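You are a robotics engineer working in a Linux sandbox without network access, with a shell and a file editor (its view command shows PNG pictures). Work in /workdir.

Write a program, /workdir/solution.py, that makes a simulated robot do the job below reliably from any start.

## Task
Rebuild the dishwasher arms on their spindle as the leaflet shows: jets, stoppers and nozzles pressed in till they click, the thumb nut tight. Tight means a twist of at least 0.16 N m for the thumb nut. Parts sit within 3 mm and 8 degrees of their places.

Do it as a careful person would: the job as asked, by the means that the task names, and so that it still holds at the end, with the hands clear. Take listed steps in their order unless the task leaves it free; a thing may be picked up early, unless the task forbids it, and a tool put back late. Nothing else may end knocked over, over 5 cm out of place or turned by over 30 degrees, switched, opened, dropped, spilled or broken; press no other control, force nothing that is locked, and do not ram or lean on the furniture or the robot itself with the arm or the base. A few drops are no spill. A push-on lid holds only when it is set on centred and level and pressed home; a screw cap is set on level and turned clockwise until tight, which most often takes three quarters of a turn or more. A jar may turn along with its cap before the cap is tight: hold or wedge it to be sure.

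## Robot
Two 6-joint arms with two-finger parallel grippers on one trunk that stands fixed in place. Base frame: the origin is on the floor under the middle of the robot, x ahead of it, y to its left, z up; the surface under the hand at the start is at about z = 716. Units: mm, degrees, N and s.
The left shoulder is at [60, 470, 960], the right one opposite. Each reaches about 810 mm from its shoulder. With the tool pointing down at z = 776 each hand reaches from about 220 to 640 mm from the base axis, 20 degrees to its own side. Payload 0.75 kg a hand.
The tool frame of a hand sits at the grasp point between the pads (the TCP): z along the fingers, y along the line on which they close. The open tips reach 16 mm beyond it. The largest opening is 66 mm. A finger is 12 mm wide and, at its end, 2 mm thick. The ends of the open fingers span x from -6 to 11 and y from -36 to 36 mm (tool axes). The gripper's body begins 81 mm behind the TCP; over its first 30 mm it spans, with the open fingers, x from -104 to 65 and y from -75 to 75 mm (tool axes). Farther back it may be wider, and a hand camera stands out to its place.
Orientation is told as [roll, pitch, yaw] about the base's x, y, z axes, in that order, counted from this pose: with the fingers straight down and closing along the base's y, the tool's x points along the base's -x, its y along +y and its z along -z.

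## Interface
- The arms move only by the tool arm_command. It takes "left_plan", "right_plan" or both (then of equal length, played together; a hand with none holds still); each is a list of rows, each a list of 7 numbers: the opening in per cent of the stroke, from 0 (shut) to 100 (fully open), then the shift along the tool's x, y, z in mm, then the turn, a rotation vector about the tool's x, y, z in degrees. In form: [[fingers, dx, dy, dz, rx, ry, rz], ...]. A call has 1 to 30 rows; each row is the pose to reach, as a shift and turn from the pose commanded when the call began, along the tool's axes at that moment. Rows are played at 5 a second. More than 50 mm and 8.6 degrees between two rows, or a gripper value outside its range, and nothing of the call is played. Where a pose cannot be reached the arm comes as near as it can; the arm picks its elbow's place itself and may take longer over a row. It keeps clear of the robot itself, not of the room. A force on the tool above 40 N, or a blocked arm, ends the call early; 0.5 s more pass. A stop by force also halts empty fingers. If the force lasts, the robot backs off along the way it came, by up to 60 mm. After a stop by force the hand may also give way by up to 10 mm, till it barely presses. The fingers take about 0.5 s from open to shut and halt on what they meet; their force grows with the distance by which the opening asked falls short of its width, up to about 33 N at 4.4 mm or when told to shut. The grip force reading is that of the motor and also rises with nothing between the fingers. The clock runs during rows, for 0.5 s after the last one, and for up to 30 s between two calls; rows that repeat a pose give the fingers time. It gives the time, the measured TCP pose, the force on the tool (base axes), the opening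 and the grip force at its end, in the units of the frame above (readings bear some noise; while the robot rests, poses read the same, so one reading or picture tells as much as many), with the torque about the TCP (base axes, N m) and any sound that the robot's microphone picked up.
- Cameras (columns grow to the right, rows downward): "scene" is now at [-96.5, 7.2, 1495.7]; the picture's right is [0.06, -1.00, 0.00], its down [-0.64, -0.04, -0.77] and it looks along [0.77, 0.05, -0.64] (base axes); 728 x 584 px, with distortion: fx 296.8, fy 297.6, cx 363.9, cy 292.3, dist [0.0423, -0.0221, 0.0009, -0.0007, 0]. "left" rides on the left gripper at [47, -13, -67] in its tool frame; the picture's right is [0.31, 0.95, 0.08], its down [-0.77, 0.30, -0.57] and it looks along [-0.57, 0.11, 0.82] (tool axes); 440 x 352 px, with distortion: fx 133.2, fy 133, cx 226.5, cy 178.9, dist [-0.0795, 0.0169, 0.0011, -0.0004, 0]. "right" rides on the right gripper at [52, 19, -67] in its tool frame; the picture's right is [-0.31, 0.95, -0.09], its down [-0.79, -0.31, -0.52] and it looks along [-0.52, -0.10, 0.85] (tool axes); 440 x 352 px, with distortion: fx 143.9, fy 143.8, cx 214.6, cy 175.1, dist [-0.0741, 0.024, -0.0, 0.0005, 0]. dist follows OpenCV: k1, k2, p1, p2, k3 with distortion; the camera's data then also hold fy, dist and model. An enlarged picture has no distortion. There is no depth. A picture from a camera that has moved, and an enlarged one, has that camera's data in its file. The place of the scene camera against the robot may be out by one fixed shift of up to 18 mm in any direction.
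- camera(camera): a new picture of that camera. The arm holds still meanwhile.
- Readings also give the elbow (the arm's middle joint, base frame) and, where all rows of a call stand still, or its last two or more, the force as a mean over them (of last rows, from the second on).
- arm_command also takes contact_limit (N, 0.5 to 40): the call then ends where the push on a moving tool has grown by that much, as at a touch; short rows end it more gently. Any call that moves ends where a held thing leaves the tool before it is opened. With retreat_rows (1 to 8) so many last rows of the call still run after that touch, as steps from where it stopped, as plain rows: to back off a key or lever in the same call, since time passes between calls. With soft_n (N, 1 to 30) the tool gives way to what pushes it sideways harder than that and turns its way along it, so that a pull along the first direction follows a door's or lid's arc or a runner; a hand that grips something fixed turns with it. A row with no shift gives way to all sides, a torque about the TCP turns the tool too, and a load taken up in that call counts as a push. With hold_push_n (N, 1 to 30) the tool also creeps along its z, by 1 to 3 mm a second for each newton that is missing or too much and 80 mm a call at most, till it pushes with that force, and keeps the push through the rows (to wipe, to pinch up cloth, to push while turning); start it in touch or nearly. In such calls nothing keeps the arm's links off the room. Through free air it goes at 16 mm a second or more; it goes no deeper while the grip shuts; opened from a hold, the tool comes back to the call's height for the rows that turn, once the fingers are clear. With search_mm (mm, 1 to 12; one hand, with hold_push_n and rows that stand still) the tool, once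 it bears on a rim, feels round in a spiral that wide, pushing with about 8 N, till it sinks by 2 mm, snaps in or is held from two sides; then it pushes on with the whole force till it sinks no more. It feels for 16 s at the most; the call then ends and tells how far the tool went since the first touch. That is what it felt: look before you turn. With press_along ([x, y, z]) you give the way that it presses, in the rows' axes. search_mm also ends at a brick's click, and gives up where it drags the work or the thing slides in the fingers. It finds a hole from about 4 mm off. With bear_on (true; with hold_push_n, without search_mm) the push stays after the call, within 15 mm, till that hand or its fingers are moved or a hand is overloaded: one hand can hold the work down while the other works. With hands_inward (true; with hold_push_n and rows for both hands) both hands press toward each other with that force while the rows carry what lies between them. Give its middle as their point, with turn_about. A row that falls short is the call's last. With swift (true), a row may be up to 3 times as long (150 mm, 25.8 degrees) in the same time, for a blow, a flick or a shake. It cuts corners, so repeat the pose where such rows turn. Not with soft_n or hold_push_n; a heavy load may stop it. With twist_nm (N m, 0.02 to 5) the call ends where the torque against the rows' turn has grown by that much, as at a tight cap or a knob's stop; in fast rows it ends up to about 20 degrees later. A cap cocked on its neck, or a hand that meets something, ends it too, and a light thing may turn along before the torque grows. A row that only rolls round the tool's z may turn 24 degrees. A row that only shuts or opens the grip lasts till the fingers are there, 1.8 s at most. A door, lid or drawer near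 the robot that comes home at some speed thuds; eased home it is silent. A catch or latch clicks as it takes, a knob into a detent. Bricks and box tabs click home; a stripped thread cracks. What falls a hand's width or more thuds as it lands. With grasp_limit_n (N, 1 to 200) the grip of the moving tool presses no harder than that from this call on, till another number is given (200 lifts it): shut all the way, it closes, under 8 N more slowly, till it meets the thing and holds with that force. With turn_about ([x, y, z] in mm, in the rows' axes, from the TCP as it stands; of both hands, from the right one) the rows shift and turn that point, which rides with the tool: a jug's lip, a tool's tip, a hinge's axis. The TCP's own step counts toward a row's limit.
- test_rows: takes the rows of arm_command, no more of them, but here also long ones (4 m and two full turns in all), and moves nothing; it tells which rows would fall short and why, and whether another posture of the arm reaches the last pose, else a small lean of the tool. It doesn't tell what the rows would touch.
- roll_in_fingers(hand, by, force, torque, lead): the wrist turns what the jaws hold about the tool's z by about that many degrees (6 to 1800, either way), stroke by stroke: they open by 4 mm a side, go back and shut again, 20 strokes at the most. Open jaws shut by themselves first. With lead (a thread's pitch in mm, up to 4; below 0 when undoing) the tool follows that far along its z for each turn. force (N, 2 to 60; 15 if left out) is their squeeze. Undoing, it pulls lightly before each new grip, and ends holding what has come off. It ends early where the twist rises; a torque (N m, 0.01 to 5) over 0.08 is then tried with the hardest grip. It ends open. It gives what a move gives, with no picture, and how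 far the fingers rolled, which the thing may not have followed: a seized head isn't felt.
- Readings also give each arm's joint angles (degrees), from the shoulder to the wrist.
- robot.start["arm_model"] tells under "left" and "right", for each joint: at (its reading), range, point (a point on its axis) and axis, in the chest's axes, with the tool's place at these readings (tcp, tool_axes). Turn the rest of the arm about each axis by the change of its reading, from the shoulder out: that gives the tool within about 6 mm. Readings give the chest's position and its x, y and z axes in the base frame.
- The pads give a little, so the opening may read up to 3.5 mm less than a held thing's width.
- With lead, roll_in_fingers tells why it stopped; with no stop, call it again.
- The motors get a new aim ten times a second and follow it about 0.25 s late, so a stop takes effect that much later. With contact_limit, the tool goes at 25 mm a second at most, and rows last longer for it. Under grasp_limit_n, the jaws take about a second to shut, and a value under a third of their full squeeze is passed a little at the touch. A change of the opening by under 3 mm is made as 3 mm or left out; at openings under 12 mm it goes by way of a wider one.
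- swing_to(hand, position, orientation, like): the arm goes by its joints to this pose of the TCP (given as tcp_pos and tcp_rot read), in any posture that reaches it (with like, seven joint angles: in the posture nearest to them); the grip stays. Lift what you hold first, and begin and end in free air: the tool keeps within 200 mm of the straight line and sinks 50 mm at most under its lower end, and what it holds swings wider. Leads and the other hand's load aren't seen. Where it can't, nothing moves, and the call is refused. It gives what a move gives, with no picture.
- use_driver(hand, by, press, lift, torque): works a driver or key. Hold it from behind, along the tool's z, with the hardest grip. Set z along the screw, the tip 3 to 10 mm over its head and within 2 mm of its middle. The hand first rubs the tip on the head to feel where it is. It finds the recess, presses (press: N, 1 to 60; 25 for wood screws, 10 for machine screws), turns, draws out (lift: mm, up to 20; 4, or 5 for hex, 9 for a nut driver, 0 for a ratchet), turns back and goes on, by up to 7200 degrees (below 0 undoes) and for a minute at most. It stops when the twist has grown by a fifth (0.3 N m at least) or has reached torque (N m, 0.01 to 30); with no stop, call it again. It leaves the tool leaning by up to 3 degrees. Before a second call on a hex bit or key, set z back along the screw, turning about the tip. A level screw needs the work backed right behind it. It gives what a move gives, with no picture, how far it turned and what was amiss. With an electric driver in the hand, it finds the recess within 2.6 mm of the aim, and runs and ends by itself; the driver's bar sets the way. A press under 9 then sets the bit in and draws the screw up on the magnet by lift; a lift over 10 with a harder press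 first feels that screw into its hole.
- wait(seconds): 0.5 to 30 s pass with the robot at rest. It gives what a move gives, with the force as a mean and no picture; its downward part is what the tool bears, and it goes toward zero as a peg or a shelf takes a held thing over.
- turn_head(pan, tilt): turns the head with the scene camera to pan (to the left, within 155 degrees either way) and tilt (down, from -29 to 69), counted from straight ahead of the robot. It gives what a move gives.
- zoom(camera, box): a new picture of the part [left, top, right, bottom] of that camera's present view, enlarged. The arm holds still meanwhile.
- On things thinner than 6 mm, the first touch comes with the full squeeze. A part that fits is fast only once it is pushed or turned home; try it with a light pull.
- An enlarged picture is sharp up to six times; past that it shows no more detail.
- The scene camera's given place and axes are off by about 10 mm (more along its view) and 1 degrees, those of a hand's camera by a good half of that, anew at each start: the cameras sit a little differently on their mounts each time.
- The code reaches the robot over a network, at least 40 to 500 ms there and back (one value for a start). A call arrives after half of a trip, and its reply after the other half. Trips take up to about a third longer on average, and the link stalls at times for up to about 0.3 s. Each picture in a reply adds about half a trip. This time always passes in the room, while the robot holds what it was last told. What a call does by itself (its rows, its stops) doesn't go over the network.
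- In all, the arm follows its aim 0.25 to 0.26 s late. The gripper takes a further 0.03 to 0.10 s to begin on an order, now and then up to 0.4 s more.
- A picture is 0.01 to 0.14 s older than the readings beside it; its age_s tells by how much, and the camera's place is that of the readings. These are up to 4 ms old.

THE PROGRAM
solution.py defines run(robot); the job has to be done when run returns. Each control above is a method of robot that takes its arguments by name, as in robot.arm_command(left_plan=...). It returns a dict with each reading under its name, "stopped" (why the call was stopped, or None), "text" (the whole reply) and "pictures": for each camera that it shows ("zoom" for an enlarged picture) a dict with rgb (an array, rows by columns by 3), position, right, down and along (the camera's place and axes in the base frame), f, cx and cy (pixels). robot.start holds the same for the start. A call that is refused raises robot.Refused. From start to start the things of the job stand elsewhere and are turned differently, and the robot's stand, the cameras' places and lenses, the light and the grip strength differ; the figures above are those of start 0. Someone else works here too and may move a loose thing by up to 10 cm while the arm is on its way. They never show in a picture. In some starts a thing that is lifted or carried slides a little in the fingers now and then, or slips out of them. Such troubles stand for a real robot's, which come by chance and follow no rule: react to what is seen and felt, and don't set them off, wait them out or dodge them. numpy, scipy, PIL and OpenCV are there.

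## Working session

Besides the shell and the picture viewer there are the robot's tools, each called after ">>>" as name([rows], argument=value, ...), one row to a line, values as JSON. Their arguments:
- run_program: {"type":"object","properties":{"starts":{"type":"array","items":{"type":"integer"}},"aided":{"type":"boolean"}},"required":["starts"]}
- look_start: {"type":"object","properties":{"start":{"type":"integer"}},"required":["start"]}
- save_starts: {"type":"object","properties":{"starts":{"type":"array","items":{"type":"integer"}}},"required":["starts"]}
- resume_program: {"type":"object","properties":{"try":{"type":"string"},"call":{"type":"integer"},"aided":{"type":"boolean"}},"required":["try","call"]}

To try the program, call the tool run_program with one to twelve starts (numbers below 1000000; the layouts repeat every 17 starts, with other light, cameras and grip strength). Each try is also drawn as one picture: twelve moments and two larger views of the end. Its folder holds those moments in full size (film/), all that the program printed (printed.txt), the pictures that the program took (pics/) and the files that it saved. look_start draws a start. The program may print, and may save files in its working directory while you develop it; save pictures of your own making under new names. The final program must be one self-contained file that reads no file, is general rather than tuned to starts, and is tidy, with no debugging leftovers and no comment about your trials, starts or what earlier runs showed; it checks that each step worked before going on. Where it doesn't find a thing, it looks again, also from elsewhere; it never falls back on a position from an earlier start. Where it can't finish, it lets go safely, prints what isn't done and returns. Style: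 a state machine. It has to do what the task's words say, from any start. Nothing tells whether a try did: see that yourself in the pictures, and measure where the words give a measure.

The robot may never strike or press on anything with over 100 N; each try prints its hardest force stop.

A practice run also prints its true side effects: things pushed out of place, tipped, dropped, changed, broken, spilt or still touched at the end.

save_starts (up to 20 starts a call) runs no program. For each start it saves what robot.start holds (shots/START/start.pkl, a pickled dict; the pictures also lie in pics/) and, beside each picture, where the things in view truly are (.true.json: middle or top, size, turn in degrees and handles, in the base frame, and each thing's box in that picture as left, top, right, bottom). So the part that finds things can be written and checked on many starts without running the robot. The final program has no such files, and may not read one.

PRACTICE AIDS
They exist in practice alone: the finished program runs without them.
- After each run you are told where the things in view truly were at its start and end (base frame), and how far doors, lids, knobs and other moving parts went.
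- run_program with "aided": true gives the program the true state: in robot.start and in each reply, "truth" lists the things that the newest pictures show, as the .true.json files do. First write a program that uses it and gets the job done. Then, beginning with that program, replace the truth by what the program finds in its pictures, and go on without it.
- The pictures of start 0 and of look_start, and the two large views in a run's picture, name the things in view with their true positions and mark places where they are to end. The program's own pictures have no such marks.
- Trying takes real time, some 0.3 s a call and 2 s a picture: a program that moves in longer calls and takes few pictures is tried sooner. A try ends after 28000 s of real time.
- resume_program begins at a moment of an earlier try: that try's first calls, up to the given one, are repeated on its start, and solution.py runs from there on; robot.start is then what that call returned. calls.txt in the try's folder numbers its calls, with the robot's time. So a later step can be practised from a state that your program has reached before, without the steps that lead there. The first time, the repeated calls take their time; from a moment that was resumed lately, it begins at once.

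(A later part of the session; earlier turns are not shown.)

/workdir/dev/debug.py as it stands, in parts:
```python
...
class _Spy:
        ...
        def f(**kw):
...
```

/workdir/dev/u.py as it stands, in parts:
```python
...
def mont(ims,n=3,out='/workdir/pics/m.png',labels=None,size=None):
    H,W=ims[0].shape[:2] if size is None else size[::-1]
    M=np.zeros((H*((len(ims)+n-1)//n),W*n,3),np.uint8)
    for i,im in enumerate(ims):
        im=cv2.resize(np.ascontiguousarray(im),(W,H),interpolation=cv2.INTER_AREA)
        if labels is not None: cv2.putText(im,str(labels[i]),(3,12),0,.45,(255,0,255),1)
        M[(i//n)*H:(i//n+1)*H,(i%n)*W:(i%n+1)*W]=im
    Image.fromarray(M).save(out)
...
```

```bash
cd /workdir && cat src/g_bench.py src/h_hand.py src/i_plan.py
```

```text
# ---------------------------------------------------------------- where things are

BENCH_HEIGHT = 720
TILES = list(itertools.product((350, 650), (-470, -110, 250)))
TILE_CORNERS = np.array([(x, y, 0) for x in (-160, 160) for y in (-190, 190)])


class Trouble(Exception):
    """A step didn't work out."""


class Bench:
    """Keeps track of the things on the bench."""

    def __init__(self, robot):
        self.robot, self.belief = robot, Belief()
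        self.base = Link(self.belief, None, frame(-UP * BENCH_HEIGHT), spread(25, 10, .2, 1.5))
        self.camera = Link(self.belief, self.base, frame(), spread(14, 14, 1.2, 1.2))
        self.things = []
        self.spindle, self.wash_arm, self.rinse_arm = map(self.add, (SPINDLE, WASH_ARM, RINSE_ARM))
        self.large = [self.spindle, self.add(TRAY), self.add(TRAY), self.wash_arm, self.rinse_arm]
        self.small = [self.add(kind) for kind in [WASHER, BUSH, NUT, NUT] + [JET] * 6 + [STOPPER] * 2 + [NOZZLE] * 4]
        self.scene = None
        self.clutter = np.zeros(CHART.shape[:2])

    def add(self, kind):
        self.things.append(Thing(self.belief, kind))
        return self.things[-1]

    def known(self):
        return [thing for thing in self.things if thing.found]

    def all_of(self, kind):
        return [thing for thing in self.known() if thing.kind is kind]

    def aim_head(self, pan=-12, tilt=52):
        self.robot.turn_head(pan=pan, tilt=tilt)
        self.scene = self.robot.camera(camera='scene')['pictures']['scene']
        self.camera.local = camera_pose(self.scene)
        self.camera.loosen(spread(2, 2, .2, .2))

    def view_of(self, points):
        """An enlarged picture from the scene camera that takes in the points."""
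        seen = apply(inverse(self.camera.pose()), points)
        pixels = seen[:, :2] / seen[:, 2:] * self.scene['f'] + (self.scene['cx'], self.scene['cy'])
        size = np.array(self.scene['rgb'].shape[1::-1])
        half = size / 2 * np.clip((np.ptp(pixels, axis=0) / size).max(), 1 / 6, .9)
        middle = np.clip((pixels.min(0) + pixels.max(0)) / 2, half + 1, size - half - 1)
        reply = self.robot.zoom(camera='scene', box=np.r_[middle - half, middle + half].tolist())
        return View(reply['pictures']['zoom'], self.camera, self.things)

    def survey(self):
        """Checks the known things with the scene camera, and looks for the others."""
        views = [self.view_of(TILE_CORNERS + (x, y, 0)) for x, y in TILES]
        for thing in self.large:
            if not thing.found:
                self.find_large(thing, views)
        self.find_small(Chart(views), views)
        self.clutter = Chart(views, 0).clutter(self.known())
        return Chart(views), views

    def choose(self, options, views, least):
        """Puts a thing at the best of the options (thing, parent, pose, deviations), if that one matches."""
        def score(thing, *place):
            thing.put(*place)
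            view = max(views, key=lambda view: view.project(thing.pose()[:3, 3])[1])
            return view.match([thing])[0].get(thing, 0)

        scores = [score(*option) for option in options]
        if max(scores, default=0) < least:
            return None
        thing, *place = options[np.argmax(scores)]
        thing.put(*place)
        thing.found = True
        thing.score = sorted(scores)[::-1][:2]
        for view in sorted(views, key=lambda view: -view.project(thing.pose()[:3, 3])[1]):
            view.absorb([thing])
        return thing

    def find_large(self, thing, views):
        chart = Chart(views)
        taken = chart.shadow(other for other in self.large[1:] if other.found)
        self.choose([(thing, None, pose, spread(15, 0, 0, 2)) for pose in chart.likely_poses(thing.kind, taken)], views, MATCH)

    def find_small(self, chart, views):
        def missing(paint):
            return {thing.kind: thing for thing in self.small if not thing.found and thing.kind.paint == paint}.values()

        def blobs(paint):
            known = chart.shadow(thing for thing in self.small if thing.found)
            return chart.blobs(paint, widened(known, 4) + self.clutter > 0)

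        for kind in (JET, STOPPER, NOZZLE):
            for blob in blobs(kind.paint):
                self.choose([(thing, tray, frame(seat), spread(.7, .2, 1)) for thing in missing(kind.paint)
                             if thing.kind is kind for tray in self.all_of(TRAY) for seat in TRAY_SEATS
                             if length((apply(tray.pose(), seat) - chart.along_sight(blob, 22))[:2]) < 8], views, MATCH)
        for kind in (WASHER, BUSH, NUT, NUT):
            self.choose([(thing, None, flat(*chart.along_sight(blob, kind.height / 2)[:2]), spread(5))
                         for thing in missing(kind.paint) if thing.kind is kind for blob in blobs(kind.paint)], views, MATCH)


# ---------------------------------------------------------------- arms and hands

JOINT_AXES = np.array([UP, LEFT, LEFT, AHEAD, LEFT, AHEAD])
TOOL_AXES = turn(LEFT * np.pi / 2)
LINK_WEIGHTS = np.array([0, 8, 7, 0, 1, 7.5])                   # N
USUAL_POSTURE = np.array([0, -25, 50, 0, 65, 0]) * DEG
USUAL_TORQUES = np.array([0, 8, 3, 0, 0, 0])                    # N m
JOINT_DOUBTS = np.array([[2, 2.5, 2.5, 3.5, 3, 3],              # degrees
                         [0, .2, .3, .7, .7, 0],                # degrees per N m
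                         [1.5, 1.5, 1.5, 1.5, 1.5, 1.5]])       # degrees per radian
HAND_PLAY = spread(.7, .7, .3, .3)
STROKE = 66
PINCH = np.array([2.5, 0, 11])                                  # where the fingers hold a thing
SHOULDER_DRAG = np.array([0, 1.5, 0, 0, 0, 0]) * DEG            # how far a rising arm trails its aim
LEAST_BEND = 16 * DEG


class Chain:
    """An ideal arm. Its angles are waist, shoulder, elbow, forearm roll, wrist bend and spin; at zero it points ahead."""

    def __init__(self, model, chest):
        joints = np.array([model['point'][1], model['point'][3], model['point'][5], model['tcp']]) + chest
        self.shoulder = joints[0]
        self.upper, self.fore, self.hand = np.linalg.norm(np.diff(joints, axis=0), axis=1)

    def forward(self, angles):
        """The tool's pose, the places of the joints and of the tool, and the joints' axes."""
        places, axes, rotation = [self.shoulder], [], np.eye(3)
        for angle, axis, link in zip(angles, JOINT_AXES, (0, self.upper, self.fore, 0, 0, self.hand)):
            rotation = rotation @ turn(axis * angle)
            axes.append(rotation @ axis)
            places.append(places[-1] + rotation[:, 0] * link)
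        return frame(places[-1], rotation @ TOOL_AXES), np.array(places), np.array(axes)

    def angles(self, pose):
        wrist = pose[:3, 3] - pose[:3, 2] * self.hand - self.shoulder
        elbow = np.arccos(np.clip((wrist @ wrist - self.upper ** 2 - self.fore ** 2) / (2 * self.upper * self.fore), -1, 1))
        shoulder = -np.arcsin(unit(wrist)[2]) - np.arctan2(self.fore * np.sin(elbow), self.upper + self.fore * np.cos(elbow))
        rest = (turn(UP * heading(wrist)) @ turn(LEFT * (shoulder + elbow))).T @ pose[:3, :3] @ TOOL_AXES.T
        return np.array([heading(wrist), shoulder, elbow, np.arctan2(rest[1, 0], -rest[2, 0]),
                         np.arccos(np.clip(rest[0, 0], -1, 1)), np.arctan2(rest[0, 1], rest[0, 2])])

    def error_terms(self, angles):
        """What each joint's error grows with: nothing, the weight that it bears, and its angle."""
        _, places, axes = self.forward(angles)
        middles = (places[:-1] + places[1:]) / 2
        torques = [-LINK_WEIGHTS[j:] @ np.cross(axes[j], middles[j:] - places[j])[:, 2] / 1000 for j in range(6)]
        return np.array([np.ones(6), torques - USUAL_TORQUES, angles - USUAL_POSTURE])


class Hand(Link):
    """A gripper. Its pose is the true one on the bench: that of the readings, put right by what its camera has seen."""

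    def __init__(self, bench, name):
        belief, start = bench.belief, bench.robot.start
        super().__init__(belief, Link(belief, bench.base, frame(), spread(2, 2, .3, .1)), frame(), HAND_PLAY)
        self.bench, self.robot, self.name = bench, bench.robot, name
        self.chain = Chain(start['arm_model'][name], start['chest position'])
        self.errors = belief.add(JOINT_DOUBTS.ravel())
        self.fingers = {side: Thing(belief, kind, self) for side, kind in FINGERS.items()}
        self.angles = USUAL_POSTURE
        self.opening = STROKE
        self.read(start)
        self.aim, self.goal, self.trim = self.reading, self.angles, np.zeros(3)
        self.held = None
        self.lens = start['pictures'][name]
        self.camera = Link(belief, self, inverse(self.reading) @ camera_pose(self.lens), spread(4, 5, .6, .6))

    def read(self, reply):
        axes = Rotation.from_euler('xyz', reply[self.name + '_tcp_rot'], degrees=True).as_matrix() @ FINGERS_DOWN
        self.note_pose(frame(reply[self.name + '_tcp_pos'], axes))
        self.width = reply[self.name + '_gripper_width']
        self.force = np.array(reply[self.name + '_wrist_force'])
        for side, finger in self.fingers.items():
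            finger.local, finger.found = frame(LEFT * side * self.width / 2), True
        return reply

    def note_pose(self, reading):
        angles = self.chain.angles(reading)
        keep = np.exp(-length(angles - self.angles) / (30 * DEG))
        self.belief.loosen(self.span, HAND_PLAY * np.sqrt(1 - keep ** 2), keep)
        self.reading, self.angles, self.terms = reading, angles, self.chain.error_terms(angles)

    def joint_errors(self, terms):
        return (self.belief.mean[self.errors].reshape(terms.shape) * terms).sum(0) * DEG

    def offset(self):
        return nudged(self.chain.forward(self.angles + self.joint_errors(self.terms))[0], self.step())

    def motion(self):
        motion, base = super().motion(), self.parent.pose()
        _, places, axes = self.chain.forward(self.angles + self.joint_errors(self.terms))
        joints = twists(apply(base, places[:-1]), axes @ base[:3, :3].T)
        motion[:, self.errors] = np.hstack([joints * term for term in self.terms])
        return motion

    def angles_for(self, target):
        """The angles that would be read with the tool truly at the target."""
        angles = true = self.chain.angles(nudged(inverse(self.parent.pose()) @ target, -self.step()))
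        for _ in range(2):
            angles = true - self.joint_errors(self.chain.error_terms(angles))
        return angles

    def way(self, first, last, stride):
        """Postures from one to another: along a straight line, with the tool turning as the joints would turn it."""
        start, end = (self.chain.forward(angles)[0][:3, 3] for angles in (first, last))

        def at(share):
            return frame(start + share * (end - start), self.chain.forward(first + share * (last - first))[0][:3, :3])

        turning = max(10 * length(gap(at(share + .1), at(share))[3:]) for share in np.arange(10) / 10)
        count = int(max(length(end - start) / stride, turning / (6.8 * DEG))) + 1
        return [self.chain.angles(at(share)) for share in np.arange(1, count + 1) / count]

    def play(self, poses, **options):
        for first in range(0, len(poses), 20):
            steps = inverse(self.aim) @ poses[first:first + 20]
            rows = [np.r_[100 * self.opening / STROKE, step[:3, 3], turn_vector(step[:3, :3]) / DEG].tolist() for step in steps]
            reply = self.read(self.robot.arm_command(**{self.name + '_plan': rows}, **options))
            self.aim = self.aim @ steps[-1]
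            if reply['stopped']:
                self.aim, self.goal = self.reading, self.angles
                raise Trouble(f'the {self.name} arm stopped: {reply["stopped"]}')
        return reply

    def move(self, *targets, stride=32, rising=False, **options):
        postures = []
        for target in targets:
            goal = self.angles_for(target)
            goal[1:3] += max(LEAST_BEND - goal[2], 0) * np.array([-.5, 1])
            postures += self.way(self.goal, goal, stride)
            self.goal = goal
        return self.play([self.chain.forward(angles - rising * SHOULDER_DRAG)[0] for angles in postures], **options)

    def lower(self, target, point):
        """One stage of a descent. Gives how far a point of the tool is left off its mark, and allows for that from now on."""
        self.move(shifted(target, self.trim), stride=10)
        miss = apply(self.pose(), point) - apply(target, point)
        self.trim = np.clip(self.trim - .65 * miss, -6, 6)
        return miss

    def open_to(self, opening, **options):
        self.opening = min(opening, STROKE)
        return self.play([self.aim] * 2, **options)

    def swing(self, pose):
        """Goes to a pose by the joints; after that the aim is known exactly."""
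        rotation = Rotation.from_matrix(pose[:3, :3] @ FINGERS_DOWN).as_euler('xyz', degrees=True)
        self.read(self.robot.swing_to(hand=self.name, position=pose[:3, 3].tolist(), orientation=rotation.tolist()))
        self.aim, self.goal = pose, self.chain.angles(pose)

    def view(self, field=.9):
        """An enlarged picture about the fingertips; field is the tangent of half its width."""
        size = np.array(self.lens['rgb'].shape[1::-1])
        seen = apply(inverse(self.camera.offset()), PINCH + UP * 15)
        half = size / 2 * min(2 * field * self.lens['f'] / size[0], .9)
        middle = np.clip(seen[:2] / seen[2] * self.lens['f'] + (self.lens['cx'], self.lens['cy']), half + 1, size - half - 1)
        picture = self.robot.zoom(camera=self.name, box=np.r_[middle - half, middle + half].tolist())['pictures']['zoom']
        self.note_pose(camera_pose(picture) @ inverse(self.camera.local))
        return View(picture, self.camera, self.bench.things + list(self.fingers.values()))

    def look(self, field=.9):
        return self.view(field).absorb(list(self.fingers.values()) + self.bench.known())

    def shoulder(self):
        return apply(self.parent.pose(), self.chain.shoulder)

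    def outward(self, point):
        return heading(point - self.shoulder())


def pinching(point, bearing, lean=0.0):
    """The tool's pose when it pinches at a point, with the fingers leaning toward a bearing and closing across it."""
    return frame(point, turn(UP * bearing) @ turn(-LEFT * lean) @ FINGERS_DOWN) @ frame(-PINCH)


# ---------------------------------------------------------------- choosing grips

SPARE_OPENING = 11

Plan = namedtuple('Plan', 'cost hand thing grip goal')


def skin(sections, spacing, layers):
    """Points all over a shape that is given by its sections."""
    points = []
    for first, last in zip(sections, sections[1:]):
        for z, *spans in np.linspace(np.hstack(first), np.hstack(last), int((first[0] - last[0]) / layers) + 2):
            xs, ys = (np.linspace(low, high, int((high - low) / spacing) + 2) for low, high in (spans[:2], spans[2:]))
            points += itertools.product(xs, ys, [z])
    return np.array(points)


FINGER_SKIN = np.vstack([skin(BLADE, 10, 3), skin(KNUCKLE, 12, 12), skin(CARRIAGE, 12, 14)])
BODY_SKIN = np.vstack([skin(part, 11, 16) for part in (RAIL, HAND_CAMERA, BRACKET)])


def gripper_skin(opening):
    finger = FINGER_SKIN + LEFT * opening / 2
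    return np.vstack([finger, finger * (1, -1, 1), BODY_SKIN])


class Relief:
    """The height of all that stands on the bench, but for one thing."""
    MARGINS = {2: np.inf, 6: 3, 14: .7}     # what it costs to come nearer than so many mm

    def __init__(self, bench, skip=None):
        self.heights = bench.clutter.copy()
        for thing in bench.known():
            for solid in thing.kind.bodies * (thing is not skip):
                corners = apply(thing.pose(), solid.corners)
                self.heights = np.maximum(self.heights, patch(corners) * corners[:, 2].max())
        self.wider = {margin: widened(self.heights, margin) for margin in self.MARGINS}

    def sunk(self, points, margin):
        """How far each point lies under the highest thing within the margin."""
        return self.wider[margin][cells(points)] - points[:, 2]

    def crowding(self, pose, points):
        placed, headroom = apply(pose, points), np.clip(-points[:, 2] / 50, 0, 1)
        return next((cost for margin, cost in self.MARGINS.items() if (self.sunk(placed, margin) + margin * headroom > 0).any()), 0)


def grips(thing):
    """Tool poses that pinch a thing across its axis, in lists of those that hold it in the same way."""
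    pose, kind = thing.pose(), thing.kind
    middle = apply(pose, UP * np.mean(kind.grip))
    floor = apply(pose, kind.solids[0].corners)[:, 2].min()
    for lean in np.arange(-50, 51, 5) * DEG:
        point = np.r_[middle[:2], max(floor + 1.3 + 5 * (abs(np.sin(lean)) + np.cos(lean)), middle[2] - 2)]
        if kind in (WASH_ARM, RINSE_ARM):
            fingers, bar = gripper_skin(kind.width - 2), kind.solids[0]
            for bearing, rise in itertools.product(np.arange(-180, 180, 6) * DEG, (2, 6, 10)):
                grip = pinching(point + UP * rise, yaw_of(pose) + bearing, lean)
                deep = point[2] + rise < pose[2, 3] + kind.height - 1.5
                if deep and not (np.abs(apply(inverse(pose) @ grip, fingers)) < bar.high + 1.5).all(1).any():
                    yield [grip]
        elif abs(pose[2, 2]) > .9:
            yield [pinching(point, bearing, lean) for bearing in np.arange(-180, 180, 10) * DEG]
        else:
            for side in (1, -1):
                yield [pinching(point, heading(side * pose[:3, 2]), lean)]


def strain(hand, pose, points, relief):
    """How awkward it is for a hand to work at a pose; infinite where it can't."""
    local = inverse(hand.parent.pose()) @ pose
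    raised = hand.chain.angles(shifted(local, UP * 45))
    errors = hand.joint_errors(hand.terms)
    _, _, elbow, roll, bend, spin = (raised - errors) / DEG
    if min(raised[2], elbow * DEG) < LEAST_BEND or elbow > 150 or abs(roll) > 80 or not 15 < bend < 118 or abs(spin) > 160:
        return np.inf
    lean = np.arccos(min(-pose[2, 2], 1)) / DEG
    return relief.crowding(pose, points) + (lean / 20) ** 2 + (spin / 60) ** 2 + (roll / 40) ** 2 + (max(36 - elbow, 0) / 15) ** 2


def best_plan(hands, thing, goals, relief):
    """The least awkward way for one of the hands to carry a thing to one of the goal poses in a single grip."""
    best = Plan(np.inf, None, thing, None, None)
    points, back = gripper_skin(thing.kind.width + SPARE_OPENING), inverse(thing.pose())
    for alike, hand in itertools.product(grips(thing), hands):
        cost, grip = min(((strain(hand, grip, points, relief), grip) for grip in alike), key=lambda pair: pair[0])
        for goal in goals * int(cost < best.cost):
            total = cost + strain(hand, goal @ back @ grip, points, relief)
            if total < best.cost:
                best = Plan(total, hand, thing, grip, goal)
    return best


def spun(pose, kind):
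    """The poses that look the same as this one."""
    return [nudged(pose, np.r_[0, 0, 0, UP * angle * DEG]) for angle in range(0, 360, 180 if kind in (WASH_ARM, RINSE_ARM) else 12)]
```

```bash
cd /workdir && cat dev/debug.py dev/replay.py dev/lib.py dev/x2.py dev/t8.py dev/u.py
```

```text
# ================= development only
import pickle as _pk, traceback as _tb, time as _time
np.set_printoptions(suppress=True,linewidth=200,precision=2)
_LOG=[];_REC=[]
def log(*a):
    _LOG.append('[%d] '%len(_REC)+' '.join(str(x) for x in a))
def _strip(r):
    r=dict(r);r['pictures']={k:{a:b for a,b in v.items() if a!='rgb'} for k,v in (r.get('pictures') or {}).items()};return r
class _Spy:
    def __init__(s,robot): s._r=robot;s.start=robot.start;s.Refused=robot.Refused
    def __getattr__(s,n):
        def f(**kw):
            try:r=getattr(s._r,n)(**kw)
            except s.Refused as e:
                _REC.append((n,kw,str(e)));log('REFUSED',n,e);raise
            _REC.append((n,kw,_strip(r)))
            if n not in('zoom','camera'):
                h=kw.get('hand') or ('left' if 'left_plan' in kw else 'right');rows=kw.get(h+'_plan')
                extra={k:v for k,v in r.items() if k not in s.start and k!='truth' and 'allow' not in k and 'mean' not in k}
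                log(n[:4],h[0],len(rows) if rows else '',np.round(rows[-1],1) if rows else '',{k:v for k,v in kw.items() if 'plan' not in k and k!='hand'} or '','->',r.get(h+'_tcp_pos'),'F',r.get(h+'_wrist_force'),'w',r.get(h+'_gripper_width'),'t',r.get('time_s'),r.get('stopped') or '',extra or '')
            return r
        return f
_absorb=View.absorb
def _abs(self,things,*a,**k):
    before=self.camera.pose();sc=_absorb(self,things,*a,**k)
    log('   see',' '.join('%s:%.2f'%(t.kind.name.split()[0][:6],v) for t,v in sc.items()),'cam',gap(self.camera.pose(),before)/MM_AND_DEGREES)
    if '_HOOK' in globals():_HOOK(self,sc)
    return sc
View.absorb=_abs
_run=run
def run(robot):
    try:_run(_Spy(robot))
    except Exception:
        log(_tb.format_exc());print(_tb.format_exc()[-1500:])
    if '_HOOK' not in globals():
        open('log.txt','w').write('\n'.join(_LOG)+'\n');_pk.dump((robot.start,_REC),open('rec.pkl','wb'))
# replay.py rundir [calls to draw...]: runs solution.py against the recorded replies
import os;os.environ['OPENBLAS_NUM_THREADS']='1'
import sys,pickle,glob,json
from u import *
import lib
d=sys.argv[1];d=d if d[0]=='/' else '/workdir/runs/'+d
start,rec=pickle.load(open(d+'/rec.pkl','rb'));want=[int(a) for a in sys.argv[2:]]
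files={n:iter(sorted((f for f in glob.glob(d+'/pics/*_%s.png'%n) if '/000_' not in f),key=lambda f:int(os.path.basename(f).split('_')[0]))) for n in('zoom','scene','left','right')}
class End(BaseException):pass
class Mock:
    class Refused(Exception):pass
    i=0
    def __getattr__(s,n):
        def f(**kw):
            if s.i>=len(rec) or (want and s.i>=max(want)):raise End()
            m,k,r=rec[s.i];s.i+=1
            if m!=n:print('diverged at',s.i,m,n);raise End()
            if isinstance(r,str):raise s.Refused(r)
            for c,p in r['pictures'].items():p['rgb']=np.array(Image.open(next(files[c])).convert('RGB'))
            return r
        return f
m=Mock();m.start=start;ims={}
def hook(view,sc):
    if m.i in want:ims[m.i]=lib.drawv(view)
G={'_HOOK':hook};exec(compile(open(os.environ.get('SOL','/workdir/solution.py')).read(),'solution.py','exec'),G)
if os.environ.get('PRE'):exec(open(os.environ['PRE']).read(),G)
try:G['run'](m)
except End:pass
open('/tmp/replay.txt','w').write('\n'.join(G['_LOG'])+'\n')
if ims:n=len(ims);mont(list(ims.values()),min(n,3),labels=list(ims),size=(880,702) if n<3 else (587,468))
import glob,sys,pickle,time
sys.path.insert(0,'/workdir/dev')
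from u import *
from data import *
for _f in sorted(glob.glob('/workdir/src/[a-y]_*.py')): exec(compile(open(_f).read(),_f,'exec'))
def drawv(view,things=None,k=2):
    things=[t for t in view.things if t.found] if things is None else things
    o=view.outline(things);im=cv2.resize(view.rgb.clip(0,255).astype(np.uint8),None,fx=k,fy=k,interpolation=cv2.INTER_CUBIC)
    if len(o.pixels):
        e,c=view.nearest_edges(o,2)
        for p,a,b in zip(o.pixels,e,c): cv2.circle(im,tuple(((p+.5)*k*16-8).astype(int)),14,(0,255,0) if b>.5 and abs(a)<1.2 else (255,0,0),-1,cv2.LINE_AA,4)
    return im
def recpics(d):
    st,rec=pickle.load(open(d+'/rec.pkl','rb'));fs=iter(sorted(glob.glob(d+'/pics/*_zoom.png'),key=lambda f:int(os.path.basename(f).split('_')[0])))
    return st,rec,{i+1:next(fs,None) for i,(n,k,r) in enumerate(rec) if n=='zoom'}
def loadbench(s):
    import __main__
    b,chart=pickle.load(open('/tmp/bench%d.pkl'%s,'rb'));K={k.name:k for k in globals().values() if isinstance(k,Kind)}
    for t in b.things:t.kind=K[t.kind.name]
    b.robot=type('R',(),dict(start=pickle.load(open('/workdir/shots/%d/start.pkl'%s,'rb'))))
    tr={t['name']:np.array(t['centre']) for t in truth(s)};A=[];B=[]
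    for t in(b.wash_arm,b.rinse_arm,b.small[0],b.small[1]):A.append(tr[t.kind.name][:2]);B.append(t.pose()[:2,3])
    A,B=np.array(A),np.array(B);a,c=(A-A.mean(0))@[1,1j],(B-B.mean(0))@[1,1j];R=turn(UP*np.angle((c*a.conj()).sum()))
    b.base.put(None,frame(np.r_[B.mean(0)-R[:2,:2]@A.mean(0),-truth(s)[0]['foot_top_z'][0]],R),spread())
    return b,Hand(b,'left'),Hand(b,'right')
def run(robot):
    b=Bench(robot);L,R=Hand(b,'left'),Hand(b,'right');L.park()
    rng=np.random.default_rng(1);S={}
    def sync(T):
        R.read(robot.swing_to(hand='right',position=T[:3,3].tolist(),orientation=Rotation.from_matrix(T[:3,:3]@FINGERS_DOWN).as_euler('xyz',degrees=True).tolist()));R.aim=T
    def play(P,**k):
        r=R.play([inverse(R.aim)@p for p in P],**k);R.aim=P[-1];return r
    def way(A,T,stride):
        g=gap(T,A);n=int(max(length(g[:3])/stride,length(g[3:])/(7*DEG)))+1
        return R.way(R.chain.angles(A),R.chain.angles(T),n)[1:]
    def go(T,stride=40):return play(way(R.aim,T,stride))
    sync(R.reading)
    for x,y,lean,sw in((450,-330,0,0),(470,-200,0,0),(470,-90,10,0),(480,10,28,0),(400,-420,0,30),(460,-130,15,25)):
        T=inverse(b.base.pose())@R.posed(np.array([x,y,140.]),lean*DEG,sw*DEG)
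        def err(z):return apply(R.reading,[2.5,0,28])-apply(shifted(T,UP*z),[2.5,0,28])
        def come():
            go(shifted(T,np.r_[-40,-30,0]+rng.uniform(-40,30,3)*[1,1,0]+UP*60));go(shifted(T,UP*65))
        for name,gain in(('open',0),('g.5',.5),('g1',1)):
            come();c=np.zeros(3)
            for z in(30,18,10,5,0,-5):
                go(shifted(T,UP*z+c),10);e=err(z);S.setdefault((name,z),[]).append(e)
                if z>0:c-=e*gain*[1,1,0]
        come();c=np.zeros(3);go(T,10)
        for k in range(4):
            e=err(0);S.setdefault(('again',k),[]).append(e);c-=e*.8;A=shifted(T,c+UP*25);play(way(R.aim,A,13)+way(A,shifted(T,c),8))
        come();c=np.zeros(3);go(shifted(T,UP*20),10)
        for z in(15,10,5,0):
            q=R.chain.angles(shifted(T,c+UP*z));q0=R.chain.angles(R.aim)
            play([R.chain.forward(q0+(q-q0)*(i+1)/7+a*DEG*np.array([.6,0,.9,1,1,0]))[0] for i,a in enumerate((1,-.9,.75,-.6,.45,-.3,0))])
            e=err(z);S.setdefault(('dither',z),[]).append(e);c-=e*.7*[1,1,0]
        for k in range(6):
            e=err(0);c-=e*.6*[1,1,0];go(shifted(T,c));S.setdefault(('nudge',k),[]).append(err(0))
    for k,v in S.items():log('RES',k,np.linalg.norm(np.array(v)[:,:2],axis=1).round(1),'mean',np.mean(v,0).round(1))
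from lib import *
from scipy.optimize import least_squares
for s in():
    b,chart=pickle.load(open('/tmp/bench%d.pkl'%s,'rb'));v=View(zooms(s)[3],b.camera,[]);T=b.camera.pose()
    g=v.rgb.mean(2).clip(0,255).astype(np.uint8);L=cv2.createLineSegmentDetector().detect(g)[0][:,0];d=L[:,2:]-L[:,:2];ln=np.hypot(*d.T)
    ray=lambda p:np.c_[(p-v.centre)/v.focal,np.ones(len(p))]@T[:3,:3].T
    k=(ln>50)&(abs(d[:,1])>2*abs(d[:,0]));N=unit(np.cross(ray(L[k,:2]),ray(L[k,2:])))*ln[k,None];w=np.ones(len(N))
    for i in range(10):u=np.linalg.svd(N*w[:,None])[2][2];w=1/np.sqrt(1+(N@u/.3)**2)
    print(s,'leaflet lean',np.degrees(np.arccos(abs(u[2]))))
N={0:(542,-362,589,286),1:(630,-313,542,283),2:(508,-494,583,166),3:(518,-399,498,339),4:(696,171,597,175),5:(448,139,583,248),6:(569,-407,532,197),7:(561,124,582,221),8:(577,202,556,293),9:(538,126,538,192),10:(562,-386,560,198),11:(524,55,594,186),12:(474,171,530,175),13:(578,103,543,189),14:(645,-403,614,256),15:(647,122,588,206),16:(584,-387,541,362)}
R=[]
for s,n in N.items():
    b,chart=pickle.load(open('/tmp/bench%d.pkl'%s,'rb'));views=[View(z,b.camera,[]) for z in zooms(s)[:3]];row=[]
    for j in(0,1):
        p=chart.along_sight(np.r_[n[2*j:2*j+2],16.],9);v=max(views,key=lambda v:v.project(p)[1]);x=np.r_[p[:2],31+j,16,1+j];z0=3*(1-j)
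        eye=v.camera.pose()[:3,3]-[p[0],p[1],0]
        def pts(x):
            r=Drum(0,31+j,z0,16,(.3,1+j)).outline(eye,1);P,Tn,No=(np.vstack([a[i] for a in r]) for i in range(3))
            rad=np.hypot(P[:,0],P[:,1]);top=P[:,2]>15.9;sh=(P[:,2]>14.9-j)&~top
            Q=P.copy();Q[:,:2]*=((rad+(x[2]-31-j)/2-top*(x[4]-1-j))/rad)[:,None];Q[:,2]+=(top|sh)*(x[3]-16)-sh*(x[4]-1-j)
            return Q+[x[0],x[1],0],Tn,No
        for reach in(5,3,2):
            P,Tn,No=pts(x);uv=v.project(P)[0];nn=unit(v.project(P+.01*Tn)[0]-uv)[:,::-1]*(1,-1);nn*=np.sign(((v.project(P+.01*No)[0]-uv)*nn).sum(1))[:,None]
            e,c=v.nearest_edges(Outline(uv,nn,np.full(len(uv),BRASS),0,0),reach)
            x=least_squares(lambda x:np.r_[c*(((v.project(pts(x)[0])[0]-uv)*nn).sum(1)-e),(x[4]-1-j)*10],x,loss='soft_l1',f_scale=.5).x
        low=(P[:,2]<z0+.5)&(nn[:,1]>.6);G=lambda k:cv2.remap(v.light,(uv+nn*k)[low][None].astype(np.float32),None,1)[0,:,1].mean()
        row+=[*x[2:4],G(2.2)/G(14)]
    R.append(row)
R=np.array(R);print(R.mean(0),R.min(0),R.max(0),(R[:,3:]-R[:,:3]).min(0),sep='\n')
print(R.T)
import numpy as np, cv2
from PIL import Image
np.set_printoptions(suppress=True,linewidth=200,precision=2)
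def mont(ims,n=3,out='/workdir/pics/m.png',labels=None,size=None):
    H,W=ims[0].shape[:2] if size is None else size[::-1]
    M=np.zeros((H*((len(ims)+n-1)//n),W*n,3),np.uint8)
    for i,im in enumerate(ims):
        im=cv2.resize(np.ascontiguousarray(im),(W,H),interpolation=cv2.INTER_AREA)
        if labels is not None: cv2.putText(im,str(labels[i]),(3,12),0,.45,(255,0,255),1)
        M[(i//n)*H:(i//n+1)*H,(i%n)*W:(i%n+1)*W]=im
    Image.fromarray(M).save(out)
def plot(series,size=(800,230),title=''):
    W,H=size;im=np.full((H,W,3),255,np.uint8);lo=min(np.min(s) for s in series);hi=max(np.max(s) for s in series)
    for s,c in zip(series,[(0,0,255),(255,0,0),(0,160,0),(0,0,0)]):
        P=np.c_[np.linspace(5,W-5,len(s)),H-8-(np.array(s)-lo)/(hi-lo+1e-9)*(H-16)].astype(np.int32);cv2.polylines(im,[P],False,c,1,cv2.LINE_AA)
        for p in P:cv2.circle(im,tuple(map(int,p)),2,c,-1)
    cv2.putText(im,'%s %.2f..%.2f'%(title,lo,hi),(3,12),0,.45,(0,0,0));return im
```

```bash
cd /workdir && ls runs | tail -8 && ls runs/010*/ && cat dev/x1.py dev/t3.py dev/t9.py dev/data.py && python3 -c "
import json
t=json.load(open('shots/0/pics/000_scene.true.json')) if 0 else None
import glob;f=glob.glob('shots/0/pics/*scene*.true.json');print(f);d=json.load(open(f[0]))
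d=d if isinstance(d,list) else d.get('things',d)
for x in d:print(x)
"
```

```text
009_start13
009_start14
009_start15
009_start16
009_start9
010_start0
011_start1
011_start2
calls.txt
film
film.png
log.txt
pics
printed.txt
rec.pkl
solution.py
def run(robot):
    b=Bench(robot);L,R=Hand(b,'left'),Hand(b,'right')
    L.park();R.park();b.aim_head();b.survey()
    log([ (t.kind.name,t.pose()[:3,3].round(1).tolist()) for t in b.things if t.found])
    def look(h,field=.9):
        v=h.view(field);v.absorb(list(h.fingers.values()));return v.absorb([t for t in b.things if t.found])
    trays=sorted(b.all_of(TRAY),key=lambda t:t.pose()[1,3])
    for h,t in((R,trays[0]),(L,trays[1])):
        p=t.pose()[:3,3]
        for z,lean,sw,w in((110,0,0,60),(70,20,35,35),(60,0,-35,45)):
            h.opening=w;h.move(h.posed(p+UP*z,lean*DEG,sw*DEG),rests=1);look(h)
        log(h.name,b.belief.mean[h.errors],b.belief.mean[h.camera.span],b.belief.mean[b.base.span])
    L.park()
    # gripper from the side
    p=np.array([400,-120,230.]);eye=b.camera.pose()[:3,3];d=unit(p-eye);z=unit(np.cross(UP,d))
    R.opening=66;R.move(R.posed(p+[0,-200,0]))
    for ro in(0,90,-90):
        y=np.cross(z,d);T=frame(p,np.c_[d,y,z]@turn(UP*ro*DEG))
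        log('angles',R.angles_for(T)/DEG)
        R.move(T);R.move(T,rests=1)
        v=b.view_of(apply(T,list(itertools.product((-110,110),(-110,110),(-230,30)))));v.things=list(R.fingers.values());v.absorb([])
        _REC[-1][1]['pose']=inverse(R.pose())@b.camera.pose()
    R.move(R.posed(p+[0,-200,0]))
    # positioning and a pick
    jet=min(b.all_of(JET),key=lambda t:t.pose()[1,3])
    R.opening=34
    def goal(z):return R.posed(apply(jet.pose(),[0,0,12])+UP*z)
    for z in(70,35,20,20,20,12,6,2,0,0):
        R.move(goal(z),stride=15);e=gap(R.pose(),goal(z))/MM_AND_DEGREES;look(R);log('z',z,'err',e,'after look',gap(R.pose(),goal(z))/MM_AND_DEGREES)
    R.open_to(0)
    jet.put(R,inverse(R.pose())@jet.pose(),spread(1,1,3));look(R);log('held',jet.offset()[:3,3],jet.offset()[:3,2])
    R.move(shifted(R.pose(),UP*50),stride=10);jet.loosen(spread(.5,.5,2));look(R);log('held',jet.offset()[:3,3],jet.offset()[:3,2])
    spot=np.array([380,-200,0.])
    def goal(z):
        T=R.posed(spot);return shifted(T,spot+UP*z-apply(T,jet.offset()[:3,3]))
    for z in(60,25,10,5,2,1,0,-1,-2,-4):
        R.move(goal(z),stride=15);e=gap(R.pose(),goal(z))/MM_AND_DEGREES;jet.loosen(spread(.2,.2,1));look(R);log('z',z,'err',e,'after look',gap(R.pose(),goal(z))/MM_AND_DEGREES,jet.offset()[:3,3])
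        if z in(25,0):b.view_of(np.array([spot]))
    R.move(goal(0))
    R.open_to(34);jet.put(None,flat(*jet.pose()[:2,3]),spread(2));look(R)
    R.move(shifted(R.pose(),UP*60),stride=10);look(R);log(jet.pose()[:3,3])
import os;os.environ['OPENBLAS_NUM_THREADS']='1'
from lib import *
import lib
lib.TILES[:]=[(0,0)]*3
ims=[]
for s in map(int,sys.argv[1:]):
    t0=time.time();z=zooms(s)[:3];b=Bench(None);b.camera.local=camera_pose(z[0]);it=iter(z)
    b.view_of=lambda p:View(next(it),b.camera,b.things)
    chart,views=b.survey()
    sc={}
    for t in b.things: sc.setdefault(t.kind.name,[]).append(t)
    print(s,'%.0fs'%(time.time()-t0),' '.join(k[:4]+':'+('/'.join('%.2f'%v for v in min(t.score for t in ts)) if all(t.found for t in ts) else 'MISSING%d'%sum(not t.found for t in ts)) for k,ts in sc.items()),'z %.0f'%(-b.base.pose()[2,3]-truth(s)[0]['foot_top_z'][0]))
    ims+=[drawv(v,k=1) for v in views]
    del b.view_of
    b.things_kinds=None;pickle.dump((b,chart),open('/tmp/bench%d.pkl'%s,'wb'))
mont(ims[:3],3)
import os;os.environ['OPENBLAS_NUM_THREADS']='1'
from lib import *
ims=[]
for s in range(17):
    b,L,R=loadbench(s);o=[];t0=time.time()
    ims.append(np.dstack([(np.sqrt(Relief(b).heights.T[::-1,::-1]/280)*255).astype(np.uint8)]*3))
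    for t in(b.small[0],b.small[1],b.small[2],b.small[3]):
        if t.found:p=best_plan([L,R],t,spun(flat(320,-40),t.kind),Relief(b,t));o.append('%.1f'%p.cost)
    for t,z in((b.wash_arm,41),(b.rinse_arm,83)):
        rel=Relief(b,t);p=best_plan([L,R],t,spun(b.spindle.pose()@frame(UP*z),t.kind),rel)
        o.append('| %.1f'%p.cost+(' %s crowd %.1f lean %.0f z %.0f q %s'%(p.hand.name[0],rel.crowding(p.grip,gripper_skin(t.kind.width+11)),np.degrees(np.arccos(-p.grip[2,2])),apply(p.grip,PINCH)[2],(p.hand.angles_for(p.grip)/DEG).round().astype(int)[2:]) if p.hand else ''))
        t.put(b.spindle,frame(UP*(z+12)),spread())
    print(s,*o,'%.0fs'%(time.time()-t0))
mont(ims[:12],4,size=(399,231))
import glob,json,os,numpy as np
from PIL import Image
def rundir(s): return '/workdir/runs/%s_start%d'%('008' if s<9 else '009',s)
def loadpic(f):
    j=json.load(open(f[:-4]+'.json'));j['rgb']=np.array(Image.open(f).convert('RGB'));return j
def zooms(s): return [loadpic(f) for f in sorted(glob.glob(rundir(s)+'/pics/*_zoom.png'))]
def truth(s): return json.load(open(glob.glob('/workdir/shots/%d/pics/*scene*.true.json'%s)[0]))['things']
['shots/0/pics/000_scene.true.json']
{'name': 'thrust washer', 'centre': [644.0, 125.0, 719.0], 'size': [34.0, 34.0, 6.0], 'yaw': -57.0, 'tilt': 0, 'foot_top_z': [716.0, 722.0]}
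{'name': 'wash arm', 'centre': [578.0, -95.0, 729.0], 'size': [380.0, 48.0, 26.0], 'yaw': -99.0, 'tilt': 0, 'foot_top_z': [716.0, 742.0], 'box': [355, 323, 471, 354]}
{'name': 'spacer bush', 'centre': [511.0, 129.0, 724.0], 'size': [24.0, 24.0, 16.0], 'yaw': -75.0, 'tilt': 0, 'foot_top_z': [716.0, 732.0], 'box': [339, 345, 347, 354]}
{'name': 'rinse arm', 'centre': [655.0, -119.0, 726.0], 'size': [310.0, 36.0, 20.0], 'yaw': -96.0, 'tilt': 0, 'foot_top_z': [716.0, 736.0], 'box': [378, 317, 462, 332]}
{'name': 'wash jet', 'centre': [449.0, -437.0, 733.0], 'size': [18.0, 18.0, 22.0], 'yaw': -52.0, 'tilt': 0, 'foot_top_z': [722.0, 744.0], 'box': [528, 373, 536, 380]}
{'name': 'wash jet', 'centre': [468.0, -397.0, 733.0], 'size': [18.0, 18.0, 22.0], 'yaw': 75.0, 'tilt': 0, 'foot_top_z': [722.0, 744.0], 'box': [512, 367, 520, 374]}
{'name': 'wash jet', 'centre': [409.0, -418.0, 733.0], 'size': [18.0, 18.0, 22.0], 'yaw': 62.0, 'tilt': 0, 'foot_top_z': [722.0, 744.0], 'box': [526, 385, 534, 393]}
{'name': 'wash jet', 'centre': [432.0, 196.0, 733.0], 'size': [18.0, 18.0, 22.0], 'yaw': -122.0, 'tilt': 0, 'foot_top_z': [722.0, 744.0], 'box': [313, 363, 320, 370]}
{'name': 'wash jet', 'centre': [459.0, 139.0, 733.0], 'size': [18.0, 18.0, 22.0], 'yaw': -38.0, 'tilt': 0, 'foot_top_z': [722.0, 744.0], 'box': [334, 357, 340, 364]}
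{'name': 'wash jet', 'centre': [474.0, 181.0, 733.0], 'size': [18.0, 18.0, 22.0], 'yaw': -157.0, 'tilt': 0, 'foot_top_z': [722.0, 744.0], 'box': [321, 352, 327, 359]}
{'name': 'clean-out stopper', 'centre': [375.0, 170.0, 733.0], 'size': [23.0, 23.0, 22.0], 'yaw': 126.0, 'tilt': 0, 'foot_top_z': [722.0, 744.0], 'box': [318, 380, 326, 388]}
{'name': 'clean-out stopper', 'centre': [389.0, 211.0, 733.0], 'size': [23.0, 23.0, 22.0], 'yaw': -65.0, 'tilt': 0, 'foot_top_z': [722.0, 744.0], 'box': [305, 374, 313, 383]}
{'name': 'rinse nozzle', 'centre': [368.0, -398.0, 733.0], 'size': [15.0, 15.0, 22.0], 'yaw': 20.0, 'tilt': 0, 'foot_top_z': [722.0, 744.0], 'box': [524, 398, 532, 405]}
{'name': 'rinse nozzle', 'centre': [387.0, -359.0, 733.0], 'size': [15.0, 15.0, 22.0], 'yaw': -50.0, 'tilt': 0, 'foot_top_z': [722.0, 744.0], 'box': [507, 391, 515, 398]}
{'name': 'rinse nozzle', 'centre': [417.0, 155.0, 733.0], 'size': [15.0, 15.0, 22.0], 'yaw': -90.0, 'tilt': 0, 'foot_top_z': [722.0, 744.0], 'box': [327, 368, 333, 375]}
{'name': 'rinse nozzle', 'centre': [427.0, -378.0, 733.0], 'size': [15.0, 15.0, 22.0], 'yaw': -61.0, 'tilt': 0, 'foot_top_z': [722.0, 744.0], 'box': [510, 378, 517, 385]}
```

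View /workdir/start0/pics/000_scene.png

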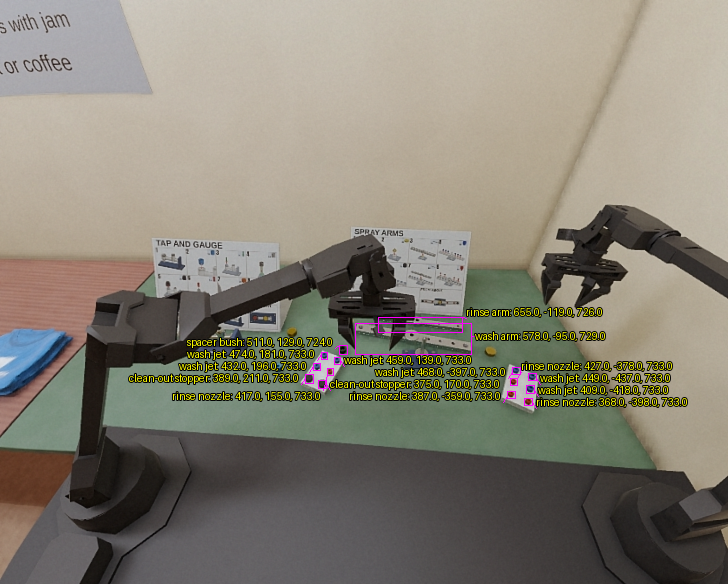

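```bash
cd /workdir && ls runs/010_start0/pics | head -30 && ls runs/008_start0/pics && cat runs/010_start0/printed.txt | head; head -c 2500 runs/010_start0/log.txt
```

```text
000_left.json
000_left.png
000_right.json
000_right.png
000_scene.json
000_scene.png
005_scene.json
005_scene.png
006_zoom.json
006_zoom.png
007_zoom.json
007_zoom.png
008_zoom.json
008_zoom.png
009_zoom.json
009_zoom.png
010_zoom.json
010_zoom.png
011_zoom.json
011_zoom.png
014_zoom.json
014_zoom.png
016_zoom.json
016_zoom.png
019_zoom.json
019_zoom.png
021_zoom.json
021_zoom.png
024_zoom.json
024_zoom.png
000_left.json
000_left.png
000_right.json
000_right.png
000_scene.json
000_scene.png
004_scene.json
004_scene.png
005_zoom.json
005_zoom.png
006_zoom.json
006_zoom.png
007_zoom.json
007_zoom.png
008_zoom.json
008_zoom.png
009_zoom.json
009_zoom.png
014_zoom.json
014_zoom.png
016_zoom.json
016_zoom.png
020_zoom.json
020_zoom.png
024_zoom.json
024_zoom.png
[1] arm_ l 11 [100.  -34.6 436.9   3.1   0.7  -0.5  -0. ]  -> [324.3, 466.3, 1041.6] F [13.4, -0.1, 2.2] w 66.0 t 2.8  {"left joints allow a turn about the tool's z of": [170.0, -170.0]}
[2] arm_ r 4 [100.  122.3 -73.1  -6.1  -0.3  -0.7   0. ]  -> [326.7, -467.9, 1045.7] F [11.8, 1.5, 4.3] w 66.0 t 4.2  {"right joints allow a turn about the tool's z of": [170.0, -170.0]}
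[3] turn r   {'pan': -12, 'tilt': 52} -> [325.3, -468.3, 1045.1] F [13.7, 1.1, 4.4] w 66.0 t 5.4  
[10]    see spindl:0.97 cam [  5.78 -12.4   -0.44  -0.08   0.49   1.34]
[10]    see spindl:0.96 cam [ 0.03 -3.64  0.25 -0.01  0.03  0.41]
[10]    see  cam [0. 0. 0. 0. 0. 0.]
[10]    see  cam [0. 0. 0. 0. 0. 0.]
[10]    see  cam [0. 0. 0. 0. 0. 0.]
[10]    see  cam [0. 0. 0. 0. 0. 0.]
[10]    see tray:1.00 cam [ 2.24  2.59  0.05 -0.11  0.08 -0.14]
[10]    see tray:1.00 cam [ 1.18 -7.58 -0.07  0.01  0.    0.82]
[10]    see  cam [0. 0. 0. 0. 0. 0.]
[10]    see  cam [0. 0. 0. 0. 0. 0.]
[10]    see  cam [0. 0. 0. 0. 0. 0.]
[10]    see  cam [0. 0. 0. 0. 0. 0.]
[10]    see tray:0.97 cam [ 1.54 -2.44 -0.77  0.14  0.    0.04]
[10]    see tray:0.97 cam [ 0.29 -2.25 -0.37  0.06  0.    0.16]
[10]    see tray:1.00 cam [ 0.17  1.89  0.05  0.01  0.01 -0.23]
[10]    see  cam [0. 0. 0. 0. 0. 0.]
[10]    see  cam [0. 0. 0. 0. 0. 0.]
[10]    see  cam [0. 0. 0. 0. 0. 0.]
[10]    see wash:0.98 cam [-0.58 -8.15 -0.15 -0.01  0.02 -0.08]
[10]    see  cam [0. 0. 0. 0. 0. 0.]
[10]    see wash:1.00 cam [ 0.11 -0.2   0.05  0.    0.01  0.03]
[10]    see wash:1.00 cam [-0.04 -0.07  0.08 -0.    0.    0.01]
[10]    see  cam [0. 0. 0. 0. 0. 0.]
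[10]    see wash:1.00 cam [-0.08 -0.4  -0.03 -0.    0.01  0.05]
[10]    see rinse:0.99 cam [ 0.28 -0.75  0.29  0.    0.03  0.06]
[10]    see  cam [0. 0. 0. 0. 0. 0.]
[10]    see rinse:1.00 cam [ 0.07  0.06  0.09  0.    0.01 -0.01]
[10]    see  cam [0. 0. 0. 0. 0. 0.]
[10]    see  cam [0. 0. 0. 0. 0. 0.]
[10]    see  cam [0. 0. 0. 0. 0. 0.]
[10]    see jet:1.00 cam [-0.   -0.03 -0.   -0.   -0.    0.  ]
[10]    see jet:0.98 cam [-0.01 -0.03 -0.02  0.   -0.    0.  ]
[10]    see  cam [0. 0. 0. 0. 0. 0.]
[10]    see  cam [0. 0. 0. 0. 0. 0.]
[10]    see  cam [0. 0. 0. 0. 0. 0.]
[10]    see  cam [0. 0. 0. 0. 0. 0.]
[10]    see jet:1.00 cam [-0.   -0.05 -0.    0.   -0.    0.  ]
[10]    see jet:0.99 cam [-0.02 -0.05 -0.04  0.   -0.    0.  ]
[10]    see  cam [0. 0. 0. 0. 0. 0.]
[10]    see  cam [0. 0. 0. 0. 0. 0.]
[10]    see  cam [0. 0. 0. 0. 0. 0.]
[10]    see  cam [0. 0. 0. 0. 0. 0.]
[10]  
```

```bash
cd /workdir/dev && python3 -c "
from u import *
import glob
fs=sorted(glob.glob('/workdir/runs/008_start0/pics/*_zoom.png'))
mont([np.array(Image.open(f).convert('RGB')) for f in (fs[1],fs[3])],2)"
```

```text
(no output)
```

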